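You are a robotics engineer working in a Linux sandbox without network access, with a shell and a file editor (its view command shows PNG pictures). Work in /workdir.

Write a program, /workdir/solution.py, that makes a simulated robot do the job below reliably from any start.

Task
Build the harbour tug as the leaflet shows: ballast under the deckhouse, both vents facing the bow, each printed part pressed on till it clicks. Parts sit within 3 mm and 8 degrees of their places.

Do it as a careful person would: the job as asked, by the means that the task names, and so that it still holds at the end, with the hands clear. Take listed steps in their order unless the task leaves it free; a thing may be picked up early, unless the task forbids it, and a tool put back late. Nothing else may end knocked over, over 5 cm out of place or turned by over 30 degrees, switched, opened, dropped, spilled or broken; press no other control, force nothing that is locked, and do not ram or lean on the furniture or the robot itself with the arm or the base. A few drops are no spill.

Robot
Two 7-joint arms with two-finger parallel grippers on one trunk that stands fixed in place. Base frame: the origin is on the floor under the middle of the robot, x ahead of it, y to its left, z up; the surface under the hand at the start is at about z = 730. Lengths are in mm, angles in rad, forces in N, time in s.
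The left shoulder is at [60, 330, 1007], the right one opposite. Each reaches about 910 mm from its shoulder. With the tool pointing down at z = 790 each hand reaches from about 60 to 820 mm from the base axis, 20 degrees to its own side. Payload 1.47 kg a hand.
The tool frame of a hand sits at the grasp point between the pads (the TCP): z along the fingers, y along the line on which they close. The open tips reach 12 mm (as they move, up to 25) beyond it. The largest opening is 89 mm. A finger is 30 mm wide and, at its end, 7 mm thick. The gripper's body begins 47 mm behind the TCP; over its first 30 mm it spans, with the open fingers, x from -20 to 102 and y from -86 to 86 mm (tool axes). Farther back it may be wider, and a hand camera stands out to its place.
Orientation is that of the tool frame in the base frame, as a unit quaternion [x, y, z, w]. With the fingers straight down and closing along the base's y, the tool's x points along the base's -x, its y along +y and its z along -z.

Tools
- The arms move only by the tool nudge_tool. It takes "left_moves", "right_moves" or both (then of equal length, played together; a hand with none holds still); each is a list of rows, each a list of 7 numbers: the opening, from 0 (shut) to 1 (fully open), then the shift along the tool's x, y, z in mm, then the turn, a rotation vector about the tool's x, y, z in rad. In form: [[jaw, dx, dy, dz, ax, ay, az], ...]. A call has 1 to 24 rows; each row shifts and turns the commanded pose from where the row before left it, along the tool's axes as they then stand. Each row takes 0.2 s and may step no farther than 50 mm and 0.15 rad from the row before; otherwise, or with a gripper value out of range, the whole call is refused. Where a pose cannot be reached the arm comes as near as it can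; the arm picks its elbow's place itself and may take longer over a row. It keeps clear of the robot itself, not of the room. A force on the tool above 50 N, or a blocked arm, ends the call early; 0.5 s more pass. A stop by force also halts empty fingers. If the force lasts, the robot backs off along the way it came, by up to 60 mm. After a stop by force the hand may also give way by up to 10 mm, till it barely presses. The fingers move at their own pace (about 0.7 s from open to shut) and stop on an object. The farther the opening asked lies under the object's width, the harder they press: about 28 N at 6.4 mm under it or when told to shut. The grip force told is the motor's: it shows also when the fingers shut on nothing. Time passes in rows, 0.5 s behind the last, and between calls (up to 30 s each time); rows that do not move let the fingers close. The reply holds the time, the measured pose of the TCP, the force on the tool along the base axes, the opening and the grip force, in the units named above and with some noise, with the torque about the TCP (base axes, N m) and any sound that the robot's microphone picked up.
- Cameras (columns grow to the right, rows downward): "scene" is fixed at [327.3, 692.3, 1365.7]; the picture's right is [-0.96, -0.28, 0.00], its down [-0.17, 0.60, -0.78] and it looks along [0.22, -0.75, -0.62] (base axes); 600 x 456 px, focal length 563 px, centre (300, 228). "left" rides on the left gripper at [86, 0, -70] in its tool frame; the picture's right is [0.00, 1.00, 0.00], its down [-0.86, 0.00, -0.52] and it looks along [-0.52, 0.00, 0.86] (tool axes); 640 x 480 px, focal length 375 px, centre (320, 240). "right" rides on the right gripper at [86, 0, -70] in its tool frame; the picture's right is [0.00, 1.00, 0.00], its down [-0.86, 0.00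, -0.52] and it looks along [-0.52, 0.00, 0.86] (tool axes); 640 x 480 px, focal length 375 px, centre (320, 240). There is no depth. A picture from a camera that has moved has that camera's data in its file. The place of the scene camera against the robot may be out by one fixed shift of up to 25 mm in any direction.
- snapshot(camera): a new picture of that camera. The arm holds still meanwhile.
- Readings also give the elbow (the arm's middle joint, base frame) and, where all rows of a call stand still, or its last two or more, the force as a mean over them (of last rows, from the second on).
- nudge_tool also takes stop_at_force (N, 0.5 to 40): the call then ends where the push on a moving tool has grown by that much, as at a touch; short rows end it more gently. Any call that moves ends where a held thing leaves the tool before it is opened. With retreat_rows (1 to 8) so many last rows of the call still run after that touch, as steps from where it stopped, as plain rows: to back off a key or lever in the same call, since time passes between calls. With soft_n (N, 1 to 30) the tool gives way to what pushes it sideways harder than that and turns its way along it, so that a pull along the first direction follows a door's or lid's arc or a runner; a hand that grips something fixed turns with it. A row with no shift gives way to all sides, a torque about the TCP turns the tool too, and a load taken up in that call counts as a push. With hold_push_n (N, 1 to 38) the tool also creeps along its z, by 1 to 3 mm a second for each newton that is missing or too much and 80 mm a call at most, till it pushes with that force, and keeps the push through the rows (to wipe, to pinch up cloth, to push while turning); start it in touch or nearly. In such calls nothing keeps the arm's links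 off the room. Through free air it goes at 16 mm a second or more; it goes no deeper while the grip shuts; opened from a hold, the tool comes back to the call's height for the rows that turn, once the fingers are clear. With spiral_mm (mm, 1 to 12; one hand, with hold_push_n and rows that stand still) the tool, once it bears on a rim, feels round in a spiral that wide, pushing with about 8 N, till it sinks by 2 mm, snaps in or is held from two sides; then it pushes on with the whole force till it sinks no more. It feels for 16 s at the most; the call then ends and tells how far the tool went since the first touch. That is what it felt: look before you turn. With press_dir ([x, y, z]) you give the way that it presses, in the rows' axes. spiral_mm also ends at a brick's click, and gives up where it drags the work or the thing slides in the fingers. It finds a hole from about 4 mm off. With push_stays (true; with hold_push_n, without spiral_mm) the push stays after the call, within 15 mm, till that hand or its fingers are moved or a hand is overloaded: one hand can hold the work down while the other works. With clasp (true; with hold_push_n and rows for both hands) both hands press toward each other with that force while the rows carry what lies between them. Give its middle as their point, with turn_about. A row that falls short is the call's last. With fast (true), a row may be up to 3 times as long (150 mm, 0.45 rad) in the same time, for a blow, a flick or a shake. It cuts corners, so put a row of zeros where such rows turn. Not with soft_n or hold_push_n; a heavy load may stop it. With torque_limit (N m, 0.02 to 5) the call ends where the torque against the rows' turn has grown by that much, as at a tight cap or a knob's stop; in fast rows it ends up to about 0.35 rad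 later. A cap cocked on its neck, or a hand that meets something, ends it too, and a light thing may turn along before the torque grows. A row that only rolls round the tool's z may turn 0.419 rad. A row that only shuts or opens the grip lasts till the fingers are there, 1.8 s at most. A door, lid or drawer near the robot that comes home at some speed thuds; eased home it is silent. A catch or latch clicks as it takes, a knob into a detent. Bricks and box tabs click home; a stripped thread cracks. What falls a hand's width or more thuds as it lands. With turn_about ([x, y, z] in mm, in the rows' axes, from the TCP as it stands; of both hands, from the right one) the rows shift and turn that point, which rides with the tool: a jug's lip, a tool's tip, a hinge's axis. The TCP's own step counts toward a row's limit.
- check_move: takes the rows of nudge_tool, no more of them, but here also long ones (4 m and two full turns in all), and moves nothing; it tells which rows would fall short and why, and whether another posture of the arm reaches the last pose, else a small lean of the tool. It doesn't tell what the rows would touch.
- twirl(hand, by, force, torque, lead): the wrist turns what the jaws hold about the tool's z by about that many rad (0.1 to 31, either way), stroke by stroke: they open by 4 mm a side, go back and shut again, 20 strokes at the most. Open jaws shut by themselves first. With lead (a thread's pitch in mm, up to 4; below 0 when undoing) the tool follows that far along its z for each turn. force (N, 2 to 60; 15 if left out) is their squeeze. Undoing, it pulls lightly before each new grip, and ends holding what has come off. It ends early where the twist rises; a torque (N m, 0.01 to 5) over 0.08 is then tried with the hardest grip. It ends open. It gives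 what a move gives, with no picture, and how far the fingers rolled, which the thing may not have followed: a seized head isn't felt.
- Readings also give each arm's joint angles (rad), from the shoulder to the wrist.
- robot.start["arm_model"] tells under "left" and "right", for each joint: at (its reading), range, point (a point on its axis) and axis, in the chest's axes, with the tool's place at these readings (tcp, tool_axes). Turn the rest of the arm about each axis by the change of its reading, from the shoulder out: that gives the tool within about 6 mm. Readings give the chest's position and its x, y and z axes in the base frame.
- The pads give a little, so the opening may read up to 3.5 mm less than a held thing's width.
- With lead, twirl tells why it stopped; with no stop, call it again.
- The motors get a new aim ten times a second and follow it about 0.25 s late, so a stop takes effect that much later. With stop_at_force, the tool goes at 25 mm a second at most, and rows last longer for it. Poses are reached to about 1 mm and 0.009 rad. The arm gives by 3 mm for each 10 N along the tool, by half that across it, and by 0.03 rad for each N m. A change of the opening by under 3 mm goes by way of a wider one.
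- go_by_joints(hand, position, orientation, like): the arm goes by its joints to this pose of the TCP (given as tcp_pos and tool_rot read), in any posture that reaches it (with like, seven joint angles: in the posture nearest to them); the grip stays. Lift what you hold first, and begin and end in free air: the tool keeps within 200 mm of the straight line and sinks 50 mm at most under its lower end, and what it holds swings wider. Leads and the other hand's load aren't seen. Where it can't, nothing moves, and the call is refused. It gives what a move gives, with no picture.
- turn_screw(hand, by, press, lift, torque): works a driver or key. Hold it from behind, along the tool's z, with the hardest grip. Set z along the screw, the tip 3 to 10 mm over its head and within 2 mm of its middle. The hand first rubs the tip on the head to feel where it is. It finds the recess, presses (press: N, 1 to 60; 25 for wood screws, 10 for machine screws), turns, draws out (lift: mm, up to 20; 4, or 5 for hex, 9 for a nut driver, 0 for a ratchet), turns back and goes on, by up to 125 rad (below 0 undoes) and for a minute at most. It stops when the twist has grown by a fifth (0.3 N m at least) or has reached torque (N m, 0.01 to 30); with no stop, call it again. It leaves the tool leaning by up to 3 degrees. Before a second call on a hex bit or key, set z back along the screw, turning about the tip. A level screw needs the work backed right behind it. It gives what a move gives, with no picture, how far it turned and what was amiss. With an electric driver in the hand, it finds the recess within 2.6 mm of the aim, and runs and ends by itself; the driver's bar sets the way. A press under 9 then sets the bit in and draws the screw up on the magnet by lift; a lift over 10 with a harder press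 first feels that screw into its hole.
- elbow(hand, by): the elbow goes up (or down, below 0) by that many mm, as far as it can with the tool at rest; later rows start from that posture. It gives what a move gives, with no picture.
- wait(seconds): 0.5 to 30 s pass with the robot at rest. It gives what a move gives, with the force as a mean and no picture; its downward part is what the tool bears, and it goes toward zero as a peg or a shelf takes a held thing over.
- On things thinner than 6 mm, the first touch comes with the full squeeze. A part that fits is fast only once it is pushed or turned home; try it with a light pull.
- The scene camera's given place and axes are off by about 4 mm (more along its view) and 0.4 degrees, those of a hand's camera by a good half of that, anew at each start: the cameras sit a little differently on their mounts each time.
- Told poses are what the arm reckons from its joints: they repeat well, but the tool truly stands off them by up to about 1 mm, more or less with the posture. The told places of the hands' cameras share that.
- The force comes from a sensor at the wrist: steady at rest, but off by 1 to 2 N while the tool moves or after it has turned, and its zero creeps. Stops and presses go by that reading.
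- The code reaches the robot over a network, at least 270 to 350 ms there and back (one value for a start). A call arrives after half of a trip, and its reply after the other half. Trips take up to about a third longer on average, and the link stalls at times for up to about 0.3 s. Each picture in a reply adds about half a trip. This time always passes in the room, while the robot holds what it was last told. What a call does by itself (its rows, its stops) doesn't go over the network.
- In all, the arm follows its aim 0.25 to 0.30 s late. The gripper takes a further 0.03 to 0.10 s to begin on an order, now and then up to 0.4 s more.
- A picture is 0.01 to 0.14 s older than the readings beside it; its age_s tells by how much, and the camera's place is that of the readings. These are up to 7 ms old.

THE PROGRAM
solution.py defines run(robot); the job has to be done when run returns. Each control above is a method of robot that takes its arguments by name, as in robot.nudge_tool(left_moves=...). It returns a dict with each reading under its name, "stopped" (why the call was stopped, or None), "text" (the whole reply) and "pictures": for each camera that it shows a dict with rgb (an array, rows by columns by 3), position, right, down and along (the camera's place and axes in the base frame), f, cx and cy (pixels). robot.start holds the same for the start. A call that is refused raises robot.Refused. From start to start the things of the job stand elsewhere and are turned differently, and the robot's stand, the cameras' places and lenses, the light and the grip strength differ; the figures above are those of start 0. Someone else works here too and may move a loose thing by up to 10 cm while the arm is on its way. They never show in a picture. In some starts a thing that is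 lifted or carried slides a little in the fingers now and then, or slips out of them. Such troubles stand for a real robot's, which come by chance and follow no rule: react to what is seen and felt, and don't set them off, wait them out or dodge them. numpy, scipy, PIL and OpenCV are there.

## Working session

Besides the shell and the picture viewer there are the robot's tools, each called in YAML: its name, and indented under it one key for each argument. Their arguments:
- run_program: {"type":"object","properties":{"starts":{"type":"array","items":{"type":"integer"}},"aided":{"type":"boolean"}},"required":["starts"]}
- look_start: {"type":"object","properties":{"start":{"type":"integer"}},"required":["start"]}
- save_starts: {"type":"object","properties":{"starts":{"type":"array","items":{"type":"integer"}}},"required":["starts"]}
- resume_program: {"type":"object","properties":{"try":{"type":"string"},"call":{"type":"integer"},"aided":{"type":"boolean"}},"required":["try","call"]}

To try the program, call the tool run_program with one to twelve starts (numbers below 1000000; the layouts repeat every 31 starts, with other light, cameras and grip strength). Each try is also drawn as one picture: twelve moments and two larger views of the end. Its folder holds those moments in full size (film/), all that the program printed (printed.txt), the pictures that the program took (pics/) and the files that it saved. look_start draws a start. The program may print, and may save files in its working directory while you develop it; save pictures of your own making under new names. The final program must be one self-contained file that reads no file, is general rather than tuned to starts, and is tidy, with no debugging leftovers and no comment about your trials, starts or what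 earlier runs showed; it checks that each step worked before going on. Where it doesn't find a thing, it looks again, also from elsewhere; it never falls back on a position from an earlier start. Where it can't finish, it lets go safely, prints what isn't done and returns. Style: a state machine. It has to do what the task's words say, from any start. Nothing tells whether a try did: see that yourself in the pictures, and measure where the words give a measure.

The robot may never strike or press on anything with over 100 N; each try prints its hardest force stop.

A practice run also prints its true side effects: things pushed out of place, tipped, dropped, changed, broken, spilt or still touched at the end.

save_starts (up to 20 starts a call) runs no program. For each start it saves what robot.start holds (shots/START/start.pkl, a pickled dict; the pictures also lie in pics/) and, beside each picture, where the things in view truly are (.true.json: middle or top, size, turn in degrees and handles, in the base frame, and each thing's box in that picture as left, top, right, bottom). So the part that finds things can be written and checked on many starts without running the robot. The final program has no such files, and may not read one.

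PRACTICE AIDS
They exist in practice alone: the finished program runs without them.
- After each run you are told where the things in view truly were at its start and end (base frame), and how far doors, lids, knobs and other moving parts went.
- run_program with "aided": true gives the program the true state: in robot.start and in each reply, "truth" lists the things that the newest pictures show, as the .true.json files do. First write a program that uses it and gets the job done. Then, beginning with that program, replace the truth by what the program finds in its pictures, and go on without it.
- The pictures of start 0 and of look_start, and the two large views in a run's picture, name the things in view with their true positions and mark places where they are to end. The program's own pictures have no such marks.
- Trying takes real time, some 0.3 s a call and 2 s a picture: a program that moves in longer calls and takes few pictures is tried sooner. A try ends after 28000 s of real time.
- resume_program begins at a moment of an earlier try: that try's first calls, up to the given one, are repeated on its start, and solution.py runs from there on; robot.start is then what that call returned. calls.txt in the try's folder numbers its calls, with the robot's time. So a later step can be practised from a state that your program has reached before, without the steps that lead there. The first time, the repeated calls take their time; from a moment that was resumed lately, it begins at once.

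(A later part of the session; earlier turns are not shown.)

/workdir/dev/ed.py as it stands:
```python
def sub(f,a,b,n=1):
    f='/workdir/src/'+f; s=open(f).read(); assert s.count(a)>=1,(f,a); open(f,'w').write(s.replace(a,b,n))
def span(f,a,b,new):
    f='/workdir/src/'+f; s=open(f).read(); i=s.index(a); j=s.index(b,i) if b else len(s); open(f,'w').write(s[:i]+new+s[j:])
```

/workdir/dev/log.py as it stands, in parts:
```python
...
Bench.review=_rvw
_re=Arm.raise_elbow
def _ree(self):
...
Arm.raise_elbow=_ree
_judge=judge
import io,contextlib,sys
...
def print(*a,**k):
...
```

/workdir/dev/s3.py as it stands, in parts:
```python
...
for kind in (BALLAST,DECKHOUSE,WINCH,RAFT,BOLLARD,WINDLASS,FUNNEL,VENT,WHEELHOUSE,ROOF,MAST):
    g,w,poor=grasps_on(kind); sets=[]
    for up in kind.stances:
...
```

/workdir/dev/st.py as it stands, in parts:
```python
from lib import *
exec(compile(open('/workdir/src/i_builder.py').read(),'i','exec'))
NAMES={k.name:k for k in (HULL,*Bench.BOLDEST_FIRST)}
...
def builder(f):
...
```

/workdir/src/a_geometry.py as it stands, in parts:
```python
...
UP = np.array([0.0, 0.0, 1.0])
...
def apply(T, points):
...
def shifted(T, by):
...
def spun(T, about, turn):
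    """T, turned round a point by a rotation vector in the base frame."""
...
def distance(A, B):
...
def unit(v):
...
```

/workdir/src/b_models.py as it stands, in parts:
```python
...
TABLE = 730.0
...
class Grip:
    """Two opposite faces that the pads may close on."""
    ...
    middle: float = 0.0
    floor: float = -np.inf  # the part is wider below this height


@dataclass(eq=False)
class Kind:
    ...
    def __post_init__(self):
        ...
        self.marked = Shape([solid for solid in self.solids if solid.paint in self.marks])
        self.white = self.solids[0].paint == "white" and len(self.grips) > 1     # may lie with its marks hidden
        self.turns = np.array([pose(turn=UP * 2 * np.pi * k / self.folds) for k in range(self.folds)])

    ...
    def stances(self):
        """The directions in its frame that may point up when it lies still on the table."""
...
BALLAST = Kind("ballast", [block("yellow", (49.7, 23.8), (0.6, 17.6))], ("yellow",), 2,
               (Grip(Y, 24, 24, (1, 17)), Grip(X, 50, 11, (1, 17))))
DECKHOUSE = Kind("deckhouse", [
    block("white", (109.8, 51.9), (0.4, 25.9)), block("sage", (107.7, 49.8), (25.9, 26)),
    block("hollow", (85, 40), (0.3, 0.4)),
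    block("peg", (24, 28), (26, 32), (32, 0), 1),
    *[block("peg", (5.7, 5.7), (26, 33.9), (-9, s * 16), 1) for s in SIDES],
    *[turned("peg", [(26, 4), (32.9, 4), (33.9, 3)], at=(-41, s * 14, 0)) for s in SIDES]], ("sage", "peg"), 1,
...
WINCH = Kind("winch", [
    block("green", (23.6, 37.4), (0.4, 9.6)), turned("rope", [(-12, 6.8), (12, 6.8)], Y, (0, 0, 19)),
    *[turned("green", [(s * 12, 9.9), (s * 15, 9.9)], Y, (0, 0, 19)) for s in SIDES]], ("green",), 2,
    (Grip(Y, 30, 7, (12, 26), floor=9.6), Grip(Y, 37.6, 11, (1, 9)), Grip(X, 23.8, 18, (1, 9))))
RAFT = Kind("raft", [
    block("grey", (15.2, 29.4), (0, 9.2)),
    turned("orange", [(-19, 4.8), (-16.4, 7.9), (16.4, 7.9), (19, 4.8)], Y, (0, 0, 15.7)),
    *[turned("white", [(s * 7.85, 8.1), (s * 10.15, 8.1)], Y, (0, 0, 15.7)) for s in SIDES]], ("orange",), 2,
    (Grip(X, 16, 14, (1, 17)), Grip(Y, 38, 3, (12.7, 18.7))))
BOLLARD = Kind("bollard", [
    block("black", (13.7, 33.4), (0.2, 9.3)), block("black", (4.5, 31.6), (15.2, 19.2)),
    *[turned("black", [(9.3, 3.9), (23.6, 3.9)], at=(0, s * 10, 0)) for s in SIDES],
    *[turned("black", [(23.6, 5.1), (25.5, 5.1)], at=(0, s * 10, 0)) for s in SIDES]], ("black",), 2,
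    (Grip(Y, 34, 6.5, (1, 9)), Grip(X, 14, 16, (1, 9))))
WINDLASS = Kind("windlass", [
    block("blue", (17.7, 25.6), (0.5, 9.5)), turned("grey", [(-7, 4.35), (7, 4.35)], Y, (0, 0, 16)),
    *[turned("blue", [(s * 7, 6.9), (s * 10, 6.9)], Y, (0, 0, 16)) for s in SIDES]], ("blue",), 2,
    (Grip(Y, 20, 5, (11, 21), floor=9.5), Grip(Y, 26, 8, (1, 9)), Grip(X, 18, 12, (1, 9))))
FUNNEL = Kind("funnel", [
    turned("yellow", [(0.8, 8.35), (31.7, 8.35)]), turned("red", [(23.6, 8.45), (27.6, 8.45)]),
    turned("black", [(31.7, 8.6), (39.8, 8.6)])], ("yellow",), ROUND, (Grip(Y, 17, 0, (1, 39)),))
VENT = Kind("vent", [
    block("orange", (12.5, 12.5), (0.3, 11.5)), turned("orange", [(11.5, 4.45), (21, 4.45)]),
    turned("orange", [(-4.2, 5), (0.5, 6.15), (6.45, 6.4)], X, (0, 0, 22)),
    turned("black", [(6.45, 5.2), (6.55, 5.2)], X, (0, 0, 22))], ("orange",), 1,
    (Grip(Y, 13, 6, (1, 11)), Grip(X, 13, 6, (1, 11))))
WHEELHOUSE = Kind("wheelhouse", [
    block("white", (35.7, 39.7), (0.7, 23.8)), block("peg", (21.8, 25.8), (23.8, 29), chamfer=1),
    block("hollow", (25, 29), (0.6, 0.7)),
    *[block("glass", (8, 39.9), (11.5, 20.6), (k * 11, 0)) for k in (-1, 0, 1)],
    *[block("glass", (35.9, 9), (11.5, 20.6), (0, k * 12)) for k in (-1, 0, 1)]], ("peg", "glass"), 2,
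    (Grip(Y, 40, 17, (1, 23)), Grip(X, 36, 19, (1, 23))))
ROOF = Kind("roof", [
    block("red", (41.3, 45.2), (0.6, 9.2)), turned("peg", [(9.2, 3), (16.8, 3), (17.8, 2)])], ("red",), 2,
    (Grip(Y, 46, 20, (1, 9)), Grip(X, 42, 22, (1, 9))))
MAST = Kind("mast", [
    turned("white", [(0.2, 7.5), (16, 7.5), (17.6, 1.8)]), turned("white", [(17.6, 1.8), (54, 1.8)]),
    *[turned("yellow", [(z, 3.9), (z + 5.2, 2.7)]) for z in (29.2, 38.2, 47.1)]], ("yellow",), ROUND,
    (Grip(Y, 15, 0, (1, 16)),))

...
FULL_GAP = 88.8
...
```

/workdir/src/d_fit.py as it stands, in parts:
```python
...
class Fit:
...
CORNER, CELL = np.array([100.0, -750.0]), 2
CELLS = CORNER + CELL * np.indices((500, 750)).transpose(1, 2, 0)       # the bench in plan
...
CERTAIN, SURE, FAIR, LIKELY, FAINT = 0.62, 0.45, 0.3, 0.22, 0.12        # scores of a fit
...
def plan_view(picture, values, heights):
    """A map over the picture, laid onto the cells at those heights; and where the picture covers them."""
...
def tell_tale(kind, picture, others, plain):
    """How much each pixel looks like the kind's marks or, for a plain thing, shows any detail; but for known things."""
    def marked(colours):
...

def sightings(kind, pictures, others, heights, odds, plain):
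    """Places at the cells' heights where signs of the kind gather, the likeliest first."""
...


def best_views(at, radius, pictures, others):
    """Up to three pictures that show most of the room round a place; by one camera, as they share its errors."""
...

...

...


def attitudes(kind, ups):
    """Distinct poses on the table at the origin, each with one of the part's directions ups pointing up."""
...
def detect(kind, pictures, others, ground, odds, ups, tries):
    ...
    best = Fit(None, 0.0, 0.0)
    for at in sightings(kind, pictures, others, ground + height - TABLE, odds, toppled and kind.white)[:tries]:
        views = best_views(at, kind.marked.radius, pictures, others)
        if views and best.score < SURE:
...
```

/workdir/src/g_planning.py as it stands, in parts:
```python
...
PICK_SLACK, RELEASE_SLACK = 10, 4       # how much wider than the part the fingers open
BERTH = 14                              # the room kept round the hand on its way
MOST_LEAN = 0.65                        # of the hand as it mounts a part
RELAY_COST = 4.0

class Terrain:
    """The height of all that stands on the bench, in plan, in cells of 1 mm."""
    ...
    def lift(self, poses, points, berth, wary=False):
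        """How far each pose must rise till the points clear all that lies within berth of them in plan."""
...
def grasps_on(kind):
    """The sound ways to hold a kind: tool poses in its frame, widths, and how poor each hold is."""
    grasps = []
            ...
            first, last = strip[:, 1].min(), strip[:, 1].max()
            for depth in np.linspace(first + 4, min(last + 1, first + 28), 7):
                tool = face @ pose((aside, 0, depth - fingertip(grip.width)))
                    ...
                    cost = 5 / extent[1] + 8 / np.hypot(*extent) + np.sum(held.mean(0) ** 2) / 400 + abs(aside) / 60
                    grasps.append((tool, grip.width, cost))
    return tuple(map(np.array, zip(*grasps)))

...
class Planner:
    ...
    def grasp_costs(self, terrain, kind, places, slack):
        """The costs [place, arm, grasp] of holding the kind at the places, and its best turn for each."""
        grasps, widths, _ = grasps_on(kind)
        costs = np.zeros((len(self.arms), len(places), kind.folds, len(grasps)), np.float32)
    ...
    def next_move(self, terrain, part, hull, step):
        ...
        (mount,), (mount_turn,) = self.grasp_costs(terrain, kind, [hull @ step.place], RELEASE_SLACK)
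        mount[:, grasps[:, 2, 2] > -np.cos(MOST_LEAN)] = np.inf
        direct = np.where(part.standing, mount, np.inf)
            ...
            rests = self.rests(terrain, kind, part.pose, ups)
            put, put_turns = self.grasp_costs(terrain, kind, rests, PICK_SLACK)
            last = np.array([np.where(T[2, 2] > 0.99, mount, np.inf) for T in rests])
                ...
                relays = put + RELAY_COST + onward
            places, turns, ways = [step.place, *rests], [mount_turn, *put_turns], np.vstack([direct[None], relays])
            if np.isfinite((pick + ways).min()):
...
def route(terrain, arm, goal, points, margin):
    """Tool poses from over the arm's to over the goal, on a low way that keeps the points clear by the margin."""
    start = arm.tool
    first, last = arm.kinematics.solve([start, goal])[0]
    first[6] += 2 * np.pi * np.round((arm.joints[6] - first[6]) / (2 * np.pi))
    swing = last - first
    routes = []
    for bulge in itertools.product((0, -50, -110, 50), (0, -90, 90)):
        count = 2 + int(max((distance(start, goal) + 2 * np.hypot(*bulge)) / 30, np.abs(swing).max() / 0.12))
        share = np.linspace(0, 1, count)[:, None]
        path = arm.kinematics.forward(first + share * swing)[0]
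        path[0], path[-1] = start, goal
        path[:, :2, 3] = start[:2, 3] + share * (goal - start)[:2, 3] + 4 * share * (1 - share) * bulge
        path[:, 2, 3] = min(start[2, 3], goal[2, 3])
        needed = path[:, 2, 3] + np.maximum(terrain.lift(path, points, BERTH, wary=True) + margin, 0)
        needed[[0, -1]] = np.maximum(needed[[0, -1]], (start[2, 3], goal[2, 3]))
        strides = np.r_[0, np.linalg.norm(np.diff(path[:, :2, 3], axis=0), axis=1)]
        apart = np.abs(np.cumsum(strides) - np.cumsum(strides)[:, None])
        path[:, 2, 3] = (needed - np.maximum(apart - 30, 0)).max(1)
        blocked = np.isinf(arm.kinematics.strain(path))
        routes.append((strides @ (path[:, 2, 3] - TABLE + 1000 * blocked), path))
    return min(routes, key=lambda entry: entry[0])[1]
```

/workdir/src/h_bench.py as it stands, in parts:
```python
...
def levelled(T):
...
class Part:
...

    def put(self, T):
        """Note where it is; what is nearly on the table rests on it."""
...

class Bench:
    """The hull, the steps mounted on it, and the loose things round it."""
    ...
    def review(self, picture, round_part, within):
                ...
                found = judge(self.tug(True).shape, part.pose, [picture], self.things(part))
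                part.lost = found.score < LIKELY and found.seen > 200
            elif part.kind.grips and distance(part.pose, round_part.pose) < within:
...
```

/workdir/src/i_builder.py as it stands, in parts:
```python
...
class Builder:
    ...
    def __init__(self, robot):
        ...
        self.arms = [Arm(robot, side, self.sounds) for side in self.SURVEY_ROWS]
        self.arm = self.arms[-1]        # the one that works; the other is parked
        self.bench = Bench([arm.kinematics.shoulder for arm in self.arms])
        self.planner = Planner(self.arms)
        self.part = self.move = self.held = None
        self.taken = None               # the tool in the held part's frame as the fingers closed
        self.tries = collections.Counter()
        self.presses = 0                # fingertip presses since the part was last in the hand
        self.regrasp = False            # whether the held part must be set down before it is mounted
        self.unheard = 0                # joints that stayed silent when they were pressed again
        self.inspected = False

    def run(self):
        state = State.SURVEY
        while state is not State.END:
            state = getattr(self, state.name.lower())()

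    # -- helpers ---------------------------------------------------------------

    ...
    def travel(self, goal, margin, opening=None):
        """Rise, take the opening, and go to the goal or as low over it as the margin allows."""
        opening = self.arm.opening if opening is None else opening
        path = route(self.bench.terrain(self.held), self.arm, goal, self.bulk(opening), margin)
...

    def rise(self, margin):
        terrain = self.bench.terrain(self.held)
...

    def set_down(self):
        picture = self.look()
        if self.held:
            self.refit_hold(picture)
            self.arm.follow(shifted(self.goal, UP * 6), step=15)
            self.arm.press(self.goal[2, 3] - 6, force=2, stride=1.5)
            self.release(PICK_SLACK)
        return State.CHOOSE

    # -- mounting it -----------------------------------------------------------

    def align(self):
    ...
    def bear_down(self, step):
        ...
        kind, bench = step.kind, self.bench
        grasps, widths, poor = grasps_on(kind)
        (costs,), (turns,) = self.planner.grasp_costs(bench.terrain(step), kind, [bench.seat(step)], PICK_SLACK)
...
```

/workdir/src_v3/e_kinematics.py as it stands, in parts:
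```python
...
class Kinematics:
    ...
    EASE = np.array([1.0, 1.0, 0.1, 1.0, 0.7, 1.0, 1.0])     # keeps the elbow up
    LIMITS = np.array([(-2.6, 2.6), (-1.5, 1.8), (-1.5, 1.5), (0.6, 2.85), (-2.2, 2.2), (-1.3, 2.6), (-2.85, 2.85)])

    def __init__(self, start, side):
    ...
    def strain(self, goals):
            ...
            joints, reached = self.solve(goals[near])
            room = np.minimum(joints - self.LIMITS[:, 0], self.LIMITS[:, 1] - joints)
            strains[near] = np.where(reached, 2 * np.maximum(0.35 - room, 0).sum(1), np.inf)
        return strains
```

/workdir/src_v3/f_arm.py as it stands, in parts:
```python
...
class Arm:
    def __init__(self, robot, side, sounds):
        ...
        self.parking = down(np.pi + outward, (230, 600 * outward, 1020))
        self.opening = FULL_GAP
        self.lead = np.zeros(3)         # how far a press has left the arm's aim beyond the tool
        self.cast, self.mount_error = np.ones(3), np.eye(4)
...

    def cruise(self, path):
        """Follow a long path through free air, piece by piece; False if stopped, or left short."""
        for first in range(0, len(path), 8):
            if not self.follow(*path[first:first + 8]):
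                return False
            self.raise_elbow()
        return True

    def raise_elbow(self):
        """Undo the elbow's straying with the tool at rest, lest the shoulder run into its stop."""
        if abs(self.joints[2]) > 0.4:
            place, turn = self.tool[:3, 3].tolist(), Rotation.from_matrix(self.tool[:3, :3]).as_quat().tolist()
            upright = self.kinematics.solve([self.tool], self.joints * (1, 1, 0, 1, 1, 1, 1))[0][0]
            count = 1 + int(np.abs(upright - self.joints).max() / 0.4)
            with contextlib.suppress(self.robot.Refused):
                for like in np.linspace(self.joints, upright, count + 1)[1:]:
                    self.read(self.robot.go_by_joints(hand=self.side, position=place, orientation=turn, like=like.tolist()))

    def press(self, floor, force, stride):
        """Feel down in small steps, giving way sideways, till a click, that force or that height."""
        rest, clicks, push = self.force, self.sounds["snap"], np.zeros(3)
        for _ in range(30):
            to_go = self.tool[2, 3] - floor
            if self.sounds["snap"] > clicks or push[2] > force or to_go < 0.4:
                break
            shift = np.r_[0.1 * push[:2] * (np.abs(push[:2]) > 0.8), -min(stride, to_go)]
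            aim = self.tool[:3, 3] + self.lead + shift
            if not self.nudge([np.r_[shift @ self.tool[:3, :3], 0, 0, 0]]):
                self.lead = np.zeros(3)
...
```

```bash
cd /workdir; grep -h "  tug " runs/032*/log.txt | awk '{print $2}' | sort | tr '\n' ' ' | cut -c1-900; echo; python - <<'EOF'
import sys; sys.path.insert(0,'dev')
from ed import *
# kinematics
sub('e_kinematics.py','''    LIMITS = np.array([(-2.6, 2.6), (-1.5, 1.8), (-1.5, 1.5), (0.6, 2.85), (-2.2, 2.2), (-1.3, 2.6), (-2.85, 2.85)])
''','''    LIMITS = np.array([(-2.6, 2.6), (-1.0, 1.8), (-1.5, 1.5), (0.6, 2.85), (-2.2, 2.2), (-1.3, 2.6), (-2.85, 2.85)])
    COMFORT = np.array([(-2.0, 2.0), (-0.3, 1.4), (-0.6, 0.6), (1.05, 2.5), (-1.6, 1.6), (-0.7, 2.1), (-2.3, 2.3)])
''')
span('e_kinematics.py','            room = np.minimum(joints','        return strains','''            beyond = (joints[..., None] - self.COMFORT) / (self.LIMITS - self.COMFORT)
            strains[near] = np.where(reached, 3.5 * np.sum(np.maximum(beyond, 0) ** 2, (1, 2)), np.inf)
''')
span('f_arm.py','    def cruise(self','    def press(self','''    def cruise(self, path):
        """Follow a long path through free air, piece by piece; False if stopped, or left short."""
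        for first in range(0, len(path), 6):
            if not self.follow(*path[first:first + 6]):
                return False
            if abs(self.joints[2]) > 0.4:       # rows let the elbow stray, till the shoulder runs into its stop
                self.swing(self.tool)
        return True

    def swing(self, goal):
        """Go by the joints to the posture with the elbow up; in small steps if the tool is to stay."""
        posture = self.kinematics.solve([goal])[0][0]
        count = 1
        if distance(goal, self.tool) < 1:
            posture[6] += 2 * np.pi * np.round((self.joints[6] - posture[6]) / (2 * np.pi))
            count += int(np.abs(posture - self.joints).max() / 0.4)
        where = dict(position=goal[:3, 3].tolist(), orientation=Rotation.from_matrix(goal[:3, :3]).as_quat().tolist())
        with contextlib.suppress(self.robot.Refused):
            for like in np.linspace(self.joints, posture, count + 1)[1:]:
                self.read(self.robot.go_by_joints(hand=self.side, like=like.tolist(), **where))

    def escape(self):
        """From a posture in which it is stuck: up and toward home, then there by the joints."""
        inward = unit((self.home - self.tool)[:3, 3] * (1, 1, 0))
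        self.follow(shifted(self.tool, 30 * inward + 60 * UP), step=20)
        self.swing(self.home)

''')
sub('f_arm.py','''        self.opening = FULL_GAP
''','''        self.home = down(np.pi, (500, 330 * outward, 1000))
        self.opening = FULL_GAP
''')
span('i_builder.py','''        opening = self.arm.opening if opening is None''','''    def rise(self''','''        arm = self.arm
        opening = arm.opening if opening is None else opening
        for again in (False, True):
            if again:
                arm.escape()
            path = route(self.bench.terrain(self.held), arm, goal, self.bulk(opening), margin)
            if path[0, 2, 3] > arm.tool[2, 3] + 2:
                arm.follow(path[0], step=30)
            if self.held and not self.holding():
                return False
            arm.opening = opening
            arrived = arm.cruise(path[1:])
            if arrived or self.held and not self.holding():
                return arrived
        return False

''')
span('g_planning.py','''    routes = []
    for bulge''',None,'''    routes = []
    for thrift, bulge in itertools.product((0, 0.7), itertools.product((0, -50, -110, 50, 110), (0, -90, 90))):
        if thrift and min(entry[0] for entry in routes) == 0:
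            break
        count = 2 + int(max((distance(start, goal) + 2 * np.hypot(*bulge)) / 30, np.abs(swing).max() / 0.12))
        share = np.linspace(0, 1, count)[:, None]
        path = arm.kinematics.forward(first + share * swing)[0]
        path[0], path[-1] = start, goal
        path[:, :2, 3] = start[:2, 3] + share * (goal - start)[:2, 3] + 4 * share * (1 - share) * bulge
        path[:, 2, 3] = min(start[2, 3], goal[2, 3])
        lifts = terrain.lift(path, points, BERTH, wary=True) + margin - thrift * max(margin - 12, 0)
        needed = path[:, 2, 3] + np.maximum(lifts, 0)
        needed[[0, -1]] = np.maximum(needed[[0, -1]], (start[2, 3], goal[2, 3]))
        strides = np.r_[0, np.linalg.norm(np.diff(path[:, :2, 3], axis=0), axis=1)]
        apart = np.abs(np.cumsum(strides) - np.cumsum(strides)[:, None])
        path[:, 2, 3] = (needed - np.maximum(apart - 30, 0)).max(1)
        strains = arm.kinematics.strain(path)
        effort = strides @ (path[:, 2, 3] - TABLE + 30 * np.minimum(strains, 10))
        routes.append((np.isinf(strains).sum(), thrift, effort, path))
    return min(routes, key=lambda entry: entry[:3])[3]


''')
sub('g_planning.py','''on a low way that keeps the points clear by the margin."""''','''on a low way that keeps the points clear by the margin.

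    Where that is out of reach, the margin is cut."""''')
# rough grips
sub('b_models.py','''    floor: float = -np.inf  # the part is wider below this height
''','''    floor: float = -np.inf  # the part is wider below this height
    rough: bool = False     # good enough to stand the part up, but not to mount it
''')
sub('b_models.py','''Grip(X, 23.8, 18, (1, 9))))''','''Grip(X, 23.8, 18, (1, 9)),
     Grip(X, 19.8, 14, (17, 21), floor=9.6, rough=True)))''')
sub('b_models.py','''Grip(X, 14, 16, (1, 9))))''','''Grip(X, 14, 16, (1, 9)),
     Grip(Y, 31.6, 2, (15.5, 19), floor=9.3, rough=True), Grip(X, 10.2, 10, (23.5, 25.5), floor=9.3, rough=True)))''')
sub('b_models.py','''Grip(X, 18, 12, (1, 9))))''','''Grip(X, 18, 12, (1, 9)),
     Grip(X, 13.8, 9, (14, 18), floor=9.5, rough=True)))''')
sub('b_models.py','''Grip(X, 13, 6, (1, 11))))''','''Grip(X, 13, 6, (1, 11)),
     Grip(Y, 13, 5, (20, 24), rough=True), Grip(X, 11, 4, (18, 26), middle=1.1, floor=11, rough=True)))''')
sub('b_models.py','''(Grip(Y, 15, 0, (1, 16)),))''','''(Grip(Y, 15, 0, (1, 16)), Grip(Y, 7.5, 0, (29, 48), floor=17.6, rough=True)))''')
sub('b_models.py','''        self.white = self.solids[0].paint == "white" and len(self.grips) > 1     # may lie with its marks hidden
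''','''        self.white = "peg" in self.marks        # it may lie so that only its plain walls show
''')
sub('g_planning.py','min(last + 1, first + 28), 7)','min(last + 1 + 4 * grip.rough, first + 28), 7)')
sub('g_planning.py','''                    grasps.append((tool, grip.width, cost))
''','''                    grasps.append((tool, grip.width, cost, grip.rough))
''')
sub('g_planning.py','widths, and how poor each hold is."""','widths, how poor each hold is, and if rough."""')
sub('g_planning.py','grasps, widths, _ = grasps_on(kind)','grasps, widths, _, _ = grasps_on(kind)')
sub('g_planning.py','grasps, widths, poor = grasps_on(kind)','grasps, widths, poor, rough = grasps_on(kind)')
sub('g_planning.py','mount[:, grasps[:, 2, 2] > -np.cos(MOST_LEAN)] = np.inf','mount[:, rough | (grasps[:, 2, 2] > -np.cos(MOST_LEAN))] = np.inf')
sub('i_builder.py','grasps, widths, poor = grasps_on(kind)','grasps, widths, poor, _ = grasps_on(kind)')
# sighting layers
span('d_fit.py','def sightings','def best_views','''def sightings(kind, pictures, others, layers, odds, plain):
    """Places where signs of the kind gather, the likeliest first; layers gives heights to try for each cell."""
    signs, glows = [tell_tale(kind, picture, others, plain) for picture in pictures], []
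    for rank, heights in enumerate(layers):
        views = [plan_view(picture, sign, heights) for picture, sign in zip(pictures, signs)]
        glow = sum(view for view, _ in views) / np.maximum(sum(covered for _, covered in views), 1)
        glows.append(cv2.GaussianBlur(glow * (odds > 0), (0, 0), 0.35 * kind.marked.radius / CELL) * 0.96 ** rank)
    glow, heights = np.max(glows, 0), np.choose(np.argmax(glows, 0), layers)
    peaks = (glow == cv2.dilate(glow, np.ones((9, 9)))) & (glow > 0.01)
    return np.c_[CELLS[peaks], heights[peaks]][np.argsort(-(glow * odds)[peaks])]


''')
sub('d_fit.py','''    for at in sightings(kind, pictures, others, ground + height - TABLE, odds, toppled and kind.white)[:tries]:
''','''    layers = [ground + height - TABLE + over for over in (0, 9, 18, -9)[:4 if toppled and len(pictures) > 1 else 1]]
    for at in sightings(kind, pictures, others, layers, odds, toppled and kind.white)[:tries]:
''')
s=open('dev/log.py').read()
i=s.index('_re=Arm.raise_elbow'); j=s.index('_judge=judge')
s=s[:i]+'''_re=Arm.swing
def _ree(self,goal):
    q=self.joints; T=self.tool; _re(self,goal)
    print('      swing %.2f -> %.2f moved %.1f'%(q[2],self.joints[2],distance(T,self.tool)))
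Arm.swing=_ree
'''+s[j:]
open('dev/log.py','w').write(s)
EOF
cd dev; sed -i 's/g,w,poor=grasps_on/g,w,poor,rough=grasps_on/' s2.py s3.py; OMP_NUM_THREADS=1 python s3.py | cut -c1-330;  OMP_NUM_THREADS=1 python s2.py | tail -12 | cut -c1-200
```

```text
0.22/987 0.36/837 0.38/1030 0.39/470 0.39/532 0.40/848 0.40/949 0.41/306 0.41/780 0.42/1014 0.43/1364 0.43/651 0.43/810 0.44/1348 0.44/1355 0.44/1355 0.45/1130 0.45/1321 0.45/1355 0.45/137 0.45/1537 0.46/1301 0.46/1354 0.46/807 0.47/517 0.47/721 0.47/809 0.47/931 0.49/1106 0.49/1203 0.49/962 0.49/966 0.50/1030 0.50/1037 0.50/1213 0.50/1265 0.50/1289 0.50/1330 0.51/1275 0.51/1297 0.51/569 0.52/1234 0.52/898 0.52/982 0.53/1124 0.54/628 0.54/951 

ballast [([0.0, 0.0, 1.0], 324, 0, 324), ([-0.0, 0.0, -1.0], 326, 2, 0), ([-1.0, -0.0, -0.0], 598, 1, 42), ([0.0, -1.0, -0.0], 376, 1, 11)]
deckhouse [([0.0, 0.0, 1.0], 632, 0, 632), ([-0.0, 0.0, -1.0], 641, 2, 0), ([1.0, -0.0, 0.0], 638, 1, 113), ([-1.0, -0.0, -0.0], 638, 1, 113), ([0.0, 1.0, -0.0], 8, 1, 7), ([0.0, -1.0, -0.0], 8, 1, 7)]
winch [([0.0, 0.0, 1.0], 514, 0, 514), ([0.0, -1.0, -0.2], 585, 1, 10), ([-1.0, -0.0, -0.2], 412, 1, 2), ([0.0, 0.0, -1.0], 641, 2, 0)]
raft [([0.0, 0.0, 1.0], 443, 0, 443), ([1.0, 0.0, 0.0], 302, 1, 7), ([-0.0, -0.9, 0.4], 514, 1, 82), ([0.0, -0.0, -1.0], 398, 2, 0), ([0.0, 1.0, -0.0], 558, 1, 28)]
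bollard [([0.0, 0.0, 1.0], 532, 0, 532), ([-0.0, 0.0, -1.0], 610, 2, 0), ([0.0, -1.0, -0.1], 609, 1, 26), ([-1.0, -0.0, -0.1], 259, 3, 0)]
windlass [([0.0, 0.0, 1.0], 381, 0, 381), ([-0.0, 1.0, -0.2], 433, 1, 1), ([0.0, 0.0, -1.0], 571, 2, 0), ([0.0, -1.0, -0.0], 421, 1, 9), ([1.0, -0.0, 0.0], 312, 1, 1), ([1.0, -0.0, -0.2], 339, 2, 0)]
funnel [([0.0, 0.0, 1.0], 273, 0, 273), ([-0.0, 0.0, -1.0], 276, 2, 0), ([0.4, -0.9, 0.0], 333, 1, 16)]
vent [([0.0, 0.0, 1.0], 1400, 0, 1400), ([-1.0, 0.0, 0.0], 358, 1, 9), ([0.0, 1.0, -0.0], 214, 3, 0), ([0.0, -1.0, 0.0], 214, 3, 0), ([1.0, -0.0, -0.1], 332, 1, 1), ([0.2, -0.0, -1.0], 1294, 2, 0)]
wheelhouse [([0.0, 0.0, 1.0], 421, 0, 421), ([-0.0, 0.0, -1.0], 563, 2, 0), ([-0.0, 1.0, 0.0], 580, 1, 52), ([1.0, 0.0, 0.0], 564, 1, 44)]
roof [([0.0, 0.0, 1.0], 179, 0, 179), ([1.0, -0.0, -0.0], 552, 1, 10), ([0.0, -1.0, -0.0], 566, 1, 14), ([0.4, 0.0, -0.9], 377, 2, 0), ([-0.0, -0.4, -0.9], 375, 2, 0), ([-0.0, 0.0, -1.0], 475, 2, 0)]
mast [([0.0, 0.0, 1.0], 459, 0, 459), ([0.0, -0.0, -1.0], 352, None, 0), ([0.7, 0.7, -0.1], 333, None, 0)]
[-60.0, -48.0, -36.0, -24.0, -12.0, 0.0, 12.0, 24.0, 36.0, 48.0]
[-180.0, -168.0, -156.0, -144.0, -132.0, -120.0, 120.0, 132.0, 144.0, 156.0, 168.0]
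[-156.0, -144.0, -132.0, -120.0, -108.0, -96.0, -84.0, -72.0, -60.0, 36.0, 48.0, 60.0, 72.0, 84.0, 96.0, 108.0, 120.0, 132.0]
[[  0.55  -0.55   0.63 486.06]
 [  0.42  -0.47  -0.78  94.43]
 [  0.72   0.69  -0.03 737.93]
 [  0.     0.     0.     1.  ]]
1509 2958 290 230
pick 430 [np.float64(-144.0), np.float64(-132.0), np.float64(-120.0), np.float64(-108.0), np.float64(-96.0), np.float64(-84.0), np.float64(60.0), np.float64(72.0), np.float64(84.0), np.float64(96.0), 
put [918 918 918 918 918 918] [np.float64(-60.0), np.float64(-48.0), np.float64(-36.0), np.float64(-24.0), np.float64(-12.0), np.float64(0.0), np.float64(12.0), np.float64(24.0), np.float64(36.0), np.
both [0 0 0 0 0 0]
None 5.991729497909546
```

```bash
cd /workdir; python - <<'EOF'
import sys; sys.path.insert(0,'dev')
from ed import *
sub('b_models.py','''(Grip(Y, 15, 0, (1, 16)), Grip(Y, 7.5, 0, (29, 48), floor=17.6, rough=True)))''','''(Grip(Y, 15, 0, (1, 16)),))''')
EOF
cd dev; cat > s3.py <<'EOF'
from st import *
b=builder('032_start184/state_1471.pkl'); bench=b.bench
ter=Terrain([],np.zeros((500,750),bool))
for kind in (BALLAST,DECKHOUSE,WINCH,RAFT,BOLLARD,WINDLASS,FUNNEL,VENT,WHEELHOUSE,ROOF,MAST):
    g,w,poor,rough=grasps_on(kind); sets=[]
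    def ok(up,drop): return np.isfinite(b.planner.grasp_costs(ter,kind,[shifted(T,(480,0,drop)) for T in attitudes(kind,up[None])][:12],10)[0]).any((0,1))
    U={d:ok(UP,d) for d in (0,7)}
    print(kind.name,'best upright %.1f'%poor[U[0]].min())
    for up in kind.stances[1:]:
        if up[2]<-.8: continue
        s=ok(up,0); print('   ',np.round(up,1),*['| drop %d %s: %d %.1f'%(d,'rough' if r else 'good',(m:=s&U[d]&(rough==r)).sum(),poor[m].min() if m.any() else 0) for d in (0,7) for r in (0,1) if rough.any() or not r])
EOF
OMP_NUM_THREADS=1 python s3.py | cut -c1-330
```

```text
ballast best upright 0.6
    [-1. -0. -0.] | drop 0 good: 42 0.8 | drop 7 good: 73 0.6
    [ 0. -1. -0.] | drop 0 good: 11 1.2 | drop 7 good: 26 0.8
deckhouse best upright 0.5
    [ 1. -0.  0.] | drop 0 good: 113 0.6 | drop 7 good: 136 0.6
    [-1. -0. -0.] | drop 0 good: 113 0.6 | drop 7 good: 136 0.6
    [ 0.  1. -0.] | drop 0 good: 7 3.2 | drop 7 good: 7 3.2
    [ 0. -1. -0.] | drop 0 good: 7 3.2 | drop 7 good: 7 3.2
winch best upright 0.7
    [ 0.  -1.  -0.2] | drop 0 good: 4 2.0 | drop 0 rough: 6 1.3 | drop 7 good: 10 0.9 | drop 7 rough: 9 1.3
    [-1.  -0.  -0.2] | drop 0 good: 2 2.9 | drop 0 rough: 0 0.0 | drop 7 good: 6 1.9 | drop 7 rough: 0 0.0
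raft best upright 0.6
    [1. 0. 0.] | drop 0 good: 7 2.2 | drop 7 good: 22 1.9
    [-0.  -0.9  0.4] | drop 0 good: 82 0.6 | drop 7 good: 133 0.6
    [ 0.  1. -0.] | drop 0 good: 28 1.0 | drop 7 good: 53 0.6
bollard best upright 0.7
    [ 0.  -1.  -0.1] | drop 0 good: 6 2.0 | drop 0 rough: 20 1.3 | drop 7 good: 20 0.8 | drop 7 rough: 25 0.9
    [-1.  -0.  -0.1] | drop 0 good: 0 0.0 | drop 0 rough: 0 0.0 | drop 7 good: 0 0.0 | drop 7 rough: 0 0.0
windlass best upright 1.0
    [-0.   1.  -0.2] | drop 0 good: 1 3.9 | drop 0 rough: 0 0.0 | drop 7 good: 6 1.3 | drop 7 rough: 0 0.0
    [ 0. -1. -0.] | drop 0 good: 5 1.6 | drop 0 rough: 4 2.1 | drop 7 good: 21 1.0 | drop 7 rough: 5 2.1
    [ 1. -0.  0.] | drop 0 good: 1 3.3 | drop 0 rough: 0 0.0 | drop 7 good: 7 1.9 | drop 7 rough: 0 0.0
    [ 1.  -0.  -0.2] | drop 0 good: 0 0.0 | drop 0 rough: 0 0.0 | drop 7 good: 0 0.0 | drop 7 rough: 0 0.0
funnel best upright 0.5
    [ 0.4 -0.9  0. ] | drop 0 good: 16 1.3 | drop 7 good: 25 1.3
vent best upright 1.0
    [-1.  0.  0.] | drop 0 good: 0 0.0 | drop 0 rough: 9 2.2 | drop 7 good: 2 2.8 | drop 7 rough: 10 1.8
    [ 0.  1. -0.] | drop 0 good: 0 0.0 | drop 0 rough: 0 0.0 | drop 7 good: 2 2.8 | drop 7 rough: 0 0.0
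    [ 0. -1.  0.] | drop 0 good: 0 0.0 | drop 0 rough: 0 0.0 | drop 7 good: 2 2.8 | drop 7 rough: 0 0.0
    [ 1.  -0.  -0.1] | drop 0 good: 0 0.0 | drop 0 rough: 1 3.2 | drop 7 good: 2 2.8 | drop 7 rough: 1 3.2
wheelhouse best upright 0.5
    [-0.  1.  0.] | drop 0 good: 52 0.7 | drop 7 good: 77 0.5
    [1. 0. 0.] | drop 0 good: 44 0.7 | drop 7 good: 72 0.5
roof best upright 1.0
    [ 1. -0. -0.] | drop 0 good: 10 1.7 | drop 7 good: 34 0.8
    [ 0. -1. -0.] | drop 0 good: 14 1.8 | drop 7 good: 40 0.7
mast best upright 1.0
    [ 0.7  0.7 -0.1] | drop 0 good: 0 0.0 | drop 7 good: 3 1.9
```

```bash
cd /workdir; python - <<'EOF'
import sys; sys.path.insert(0,'dev')
from ed import *
sub('b_models.py','''Grip(X, 23.8, 18, (1, 9)),
     Grip(X, 19.8, 14, (17, 21), floor=9.6, rough=True)))''','''Grip(X, 23.8, 18, (1, 9))))''')
sub('b_models.py','''Grip(X, 14, 16, (1, 9)),
     Grip(Y, 31.6, 2, (15.5, 19), floor=9.3, rough=True), Grip(X, 10.2, 10, (23.5, 25.5), floor=9.3, rough=True)))''','''Grip(X, 14, 16, (1, 9)), Grip(Y, 33, 2, (15.5, 19), rough=True)))''')
sub('b_models.py','''Grip(X, 18, 12, (1, 9)),
     Grip(X, 13.8, 9, (14, 18), floor=9.5, rough=True)))''','''Grip(X, 18, 12, (1, 9))))''')
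sub('b_models.py','''Grip(X, 11, 4, (18, 26), middle=1.1, floor=11, rough=True)))''','''Grip(X, 12, 4, (18, 26), middle=0.6, rough=True)))''')
span('g_planning.py','''            put, put_turns = self.grasp_costs(terrain, kind, rests, PICK_SLACK)''','''            places, turns, ways = [step.place, *rests]''','''            put, put_turns = take, _ = self.grasp_costs(terrain, kind, rests, PICK_SLACK)
            if not part.standing:       # to stand it up, the fingers may have to let go of it a little over the bench
                rests = [shifted(T, UP * MOST_FALL) for T in rests]
                put, put_turns = self.grasp_costs(terrain, kind, rests, PICK_SLACK)
                put = np.where(np.isinf(take), put + 1, take)
            last = np.array([np.where(T[2, 2] > 0.99, mount, np.inf) for T in rests])
            relays = np.full_like(put, np.inf)
            for _ in range(3):
                onward = (take + poor + np.minimum(last, relays.min(0))).min((1, 2), keepdims=True)
                relays = put + RELAY_COST + onward
''')
sub('g_planning.py','RELAY_COST = 4.0','MOST_FALL = 9                           # of a part that is set down\nRELAY_COST = 4.0')
span('i_builder.py','    def set_down(self):','    # -- mounting it','''    def set_down(self):
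        part, picture = self.held, self.look()
        if self.held:
            self.refit_hold(picture)
            self.arm.follow(shifted(self.goal, UP * 6), step=15)
            self.arm.press(self.goal[2, 3] - MOST_FALL - 6, force=2, stride=1.5)
            self.release(PICK_SLACK)
            part.put(part.pose, fall=MOST_FALL + 3)
        return State.CHOOSE

''')
span('h_bench.py','    def put(self, T):','class Bench','''    def put(self, T, fall=3):
        """Note where it is; what is nearly on the table rests on it."""
        if self.kind is BALLAST and T[2, 2] < -0.5:     # the block is the same either way up
            T = spun(T, apply(T, BALLAST.shape.middle), np.pi * T[:3, 0])
        over = apply(T, self.kind.shape.corners)[:, 2].min() - TABLE
        self.pose, self.lost = shifted(T, -UP * over * (over < fall)), False
        if self.standing:
            self.pose = levelled(T)


''')
sub('h_bench.py','part.lost = found.score < LIKELY and found.seen > 200','part.lost = found.score < FAIR and found.seen > 200')
EOF
cd dev; sed -i 's/(0,7)/(0,9)/g' s3.py; OMP_NUM_THREADS=1 python s3.py | grep -A5 "^vent\|^mast\|^boll"| cut -c1-330; OMP_NUM_THREADS=1 python s2.py | tail -8 | cut -c1-200; sed -n 255,312p ../runs/032_start184/log.txt | cut -c1-160
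```

```text
bollard best upright 1.0
    [ 0.  -1.  -0.1] | drop 0 good: 6 2.0 | drop 0 rough: 0 0.0 | drop 9 good: 24 0.8 | drop 9 rough: 0 0.0
    [-1.  -0.  -0.1] | drop 0 good: 0 0.0 | drop 0 rough: 0 0.0 | drop 9 good: 2 2.8 | drop 9 rough: 0 0.0
windlass best upright 1.0
    [-0.   1.  -0.2] | drop 0 good: 1 3.9 | drop 9 good: 7 1.2
    [ 0. -1. -0.] | drop 0 good: 5 1.6 | drop 9 good: 26 0.9
--
vent best upright 1.0
    [-1.  0.  0.] | drop 0 good: 0 0.0 | drop 0 rough: 9 2.2 | drop 9 good: 6 1.8 | drop 9 rough: 11 1.8
    [ 0.  1. -0.] | drop 0 good: 0 0.0 | drop 0 rough: 8 2.0 | drop 9 good: 5 2.0 | drop 9 rough: 10 1.7
    [ 0. -1.  0.] | drop 0 good: 0 0.0 | drop 0 rough: 8 2.0 | drop 9 good: 5 2.0 | drop 9 rough: 10 1.7
    [ 1.  -0.  -0.1] | drop 0 good: 0 0.0 | drop 0 rough: 1 3.2 | drop 9 good: 3 2.1 | drop 9 rough: 1 3.2
wheelhouse best upright 0.5
--
mast best upright 1.0
    [ 0.7  0.7 -0.1] | drop 0 good: 0 0.0 | drop 9 good: 4 1.5
both [0 0 0 0 0 0]
Move(arm=<lib.Arm object at 0x7f188f13d940>, grasp=array([[ 0.22, -0.71, -0.67, 15.77],
       [ 0.22,  0.71, -0.67, 15.77],
       [ 0.95,  0.  ,  0.31,  6.28],
       [ 0.  ,  0.  ,  0.  ,  1.  ]]), width=np.int64(15), to=array([[ -0.56,   0.44,  -0.7 , 449.04],
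       [ -0.44,   0.56,   0.7 ,  70.96],
       [  0.7 ,   0.7 ,  -0.11, 748.23],
       [  0.  ,   0.  ,   0.  ,   1.  ]]), mounts=np.False_, cost=np.float64(18.172251704437894), skew=np.float64(0.0)) 9.38968539237976
      DROP windlass u=0.36 [598.9  21.8 827.2] 
CHOOSE windlass t=1045 call=507 pic=93 cpu=249 {'snap': 4}
SEARCH windlass t=1045 call=507 pic=93 cpu=249 {'snap': 4}
      elbow -0.41 -> -0.04 moved 0.4
      elbow 0.47 -> 0.08 moved 0.3
      tug 0.52/898
      find windlass ([618.0, 16.0, 787.0], [-0.0, -0.0, 10.0]) 0.42/144 9s pic 95 truth [[619.0, 15.0, 786.0]]
      elbow -0.51 -> -0.06 moved 0.2
      elbow 0.48 -> 0.07 moved 0.7
      find windlass ([619.0, 14.0, 785.0], [-1.0, 4.0, 9.0]) 0.35/276 24s pic 98 truth [[619.0, 15.0, 786.0]]
CHOOSE windlass t=1110 call=538 pic=98 cpu=284 {'snap': 4}
APPROACH windlass t=1110 call=538 pic=98 cpu=288 {'snap': 4}
      move right 18 [450.  110.  729.5] cost 13.5 at [614.   26.5 811.9] tilt 36 grasp [ 0.  23.1 30.7] [-0.  -0.9 -0.5] up [-0.1  0.4  0.9] 
      elbow -0.53 -> -0.07 moved 0.6
      tug 0.49/1203
      refit windlass [ 0.4 -3.3  1.4 -2.  -1.1  0.6] 0.39/90
      refit windlass [ 0.3  0.7 -0.1  4.4 -2.3 -2.7] 0.32/125
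GRASP windlass t=1154 call=547 pic=100 cpu=290 {'snap': 4}
      refit windlass [-0.9  0.1 -0.1 -3.1  4.6  3.2] 0.35/144
CARRY windlass t=1161 call=552 pic=101 cpu=290 {'snap': 4}
      move right 18 [450.  110.  729.5] cost 13.5 at [615.   24.8 811.9] tilt 36 grasp [ 0.  23.5 30.6] [-0.  -0.9 -0.5] up [-0.1  0.4  0.9] 
       ['heard: pop'] [ 0.  -0.2 -0.2]
CHOOSE windlass t=1162 call=553 pic=101 cpu=290 {'snap': 4, 'pop': 1}
SEARCH windlass t=1162 call=553 pic=101 cpu=290 {'snap': 4, 'pop': 1}
       STOP stopped in row 1 (right hand): the held thing left the tool; the commanded pose is now the [614.9  23.2 856.1] 0.0
       short [-49.8  -7.   68.9  -0.1   0.3  -0. ] [0.81, 0.97, -0.09, 0.99, -0.53, 1.43, 1.88]
      elbow 0.41 -> 0.07 moved 0.4
      tug 0.45/1130
      find windlass ([609.0, 22.0, 776.0], [2.0, 1.0, -10.0]) 0.31/99 9s pic 103 truth [[607.0, 24.0, 786.0]]
      find windlass ([607.0, 24.0, 783.0], [-2.0, -2.0, 10.0]) 0.35/270 26s pic 106 truth [[607.0, 24.0, 786.0]]
CHOOSE windlass t=1210 call=574 pic=106 cpu=326 {'snap': 4, 'pop': 1}
RESEAT windlass t=1210 call=574 pic=106 cpu=326 {'snap': 4, 'pop': 1}
      press [ 0.   0.3 -3.8] over floor 6.2 [-1.2 -0.3  3.9]
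      press [ 0.4  0.7 -4.2] over floor 5.8 [-1.1 -0.3  4.2]
      press [-1.   0.7 -4. ] over floor 6.3 [-0.8 -0.4  4.3]
      hull [-0.   0.7 -0.7  0.3 -0.1  0. ] 0.80/373 True
       ['heard: snap'] [-1.3 -0.4  1.2]
CHOOSE windlass t=1296 call=617 pic=107 cpu=328 {'snap': 5, 'pop': 1}
APPROACH windlass t=1296 call=617 pic=107 cpu=332 {'snap': 5, 'pop': 1}
      move right 20 [450.  110.  729.5] cost 8.8 at [600.9  30.6 812.7] tilt 11 grasp [-14.1   0.   39. ] [ 0.2 -0.  -1. ] up [-0.2 -0.2  1. ] 
      tug 0.47/809
      refit windlass [-1.9  1.1 -0.3  7.8  8.1 10.1] 0.43/120
      refit windlass [-0.8  0.  -0.5  0.3  0.5  2.3] 0.47/162
GRASP windlass t=1310 call=623 pic=109 cpu=334 {'snap': 5, 'pop': 1}
      refit windlass [-0.3 -0.1  0.3  0.7 -3.5  2.1] 0.29/196
CARRY windlass t=1317 call=628 pic=110 cpu=335 {'snap': 5, 'pop': 1}
      move right 20 [450.  110.  729.5] cost 8.8 at [599.4  26.3 813.7] tilt 6 grasp [-14.2   0.   38.9] [ 0.2 -0.  -1. ] up [-0.3 -0.1  1. ] 
      elbow 0.53 -> 0.09 moved 0.7
SET_DOWN windlass t=1330 call=635 pic=110 cpu=335 {'snap': 5, 'pop': 1}
      hold [-0.3  0.2 -0.   0.3  3.2 -0.7] ['0.45', '0.49'] True 20.1
      press [-0.2  0.3 -8.1] over floor 4.6 [-0.9 -1.9  4.1]
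CHOOSE windlass t=1340 call=644 pic=111 cpu=335 {'snap': 5, 'pop': 1}
APPROACH windlass t=1340 call=644 pic=111 cpu=335 {'snap': 5, 'pop': 1}
      move right 20 mounts cost 1.1 at [445.5 111.2 764.9] tilt 0 grasp [ 4.2  0.  34.9] [ 0.  0. -1.] up [0. 0. 1.] 
      elbow -0.42 -> -0.03 moved 0.7
      refit windlass [-0.7  1.4  0.   0.   0.  -0.8] 0.53/142
      refit windlass [ 0.3 -0.2  0.   0.   0.   0.6] 0.60/184
GRASP windlass t=1355 call=653 pic=113 cpu=336 {'snap': 5, 'pop': 1}
```

```bash
cd /workdir; ls; wc -l src/*.py; ls dev; cat dev/mk.sh
```

```text
dev
pics
runs
shots
solution.py
src
src_old
src_v1
src_v2
src_v3
start0
  174 src/a_geometry.py
  213 src/b_models.py
  157 src/c_edges.py
  221 src/d_fit.py
   72 src/e_kinematics.py
  118 src/f_arm.py
  232 src/g_planning.py
  124 src/h_bench.py
  452 src/i_builder.py
 1763 total
allt.pkl
b2.py
b3.py
base.py
brief.py
bundle.py
crops.py
e1.py
e2.py
e3.py
ed.py
fingerfit.py
fingers.pkl
fit.pkl
kin.py
lay.py
leaflets.pkl
lf.py
lib.py
log.py
m.png
m1.png
mk.sh
mont.py
ortho.py
p1.py
p1a.txt
p1b.txt
params.py
s1.py
s2.py
s3.py
scenes0.png
scenes1.png
scenes2.png
st.py
t1.py
t10.py
t2.py
t3.py
t4.py
t5.py
t6.py
t7.py
t8.py
t9.py
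x1.py
x2.py
x3.py
x4.py
x4h.py
x5.py
x6.py
x7.py
x_cfg.py
x_drop.py
x_post.py
#!/bin/bash
# mk.sh parts... > solution.py
cd /workdir; cat "$@" > solution.py
```

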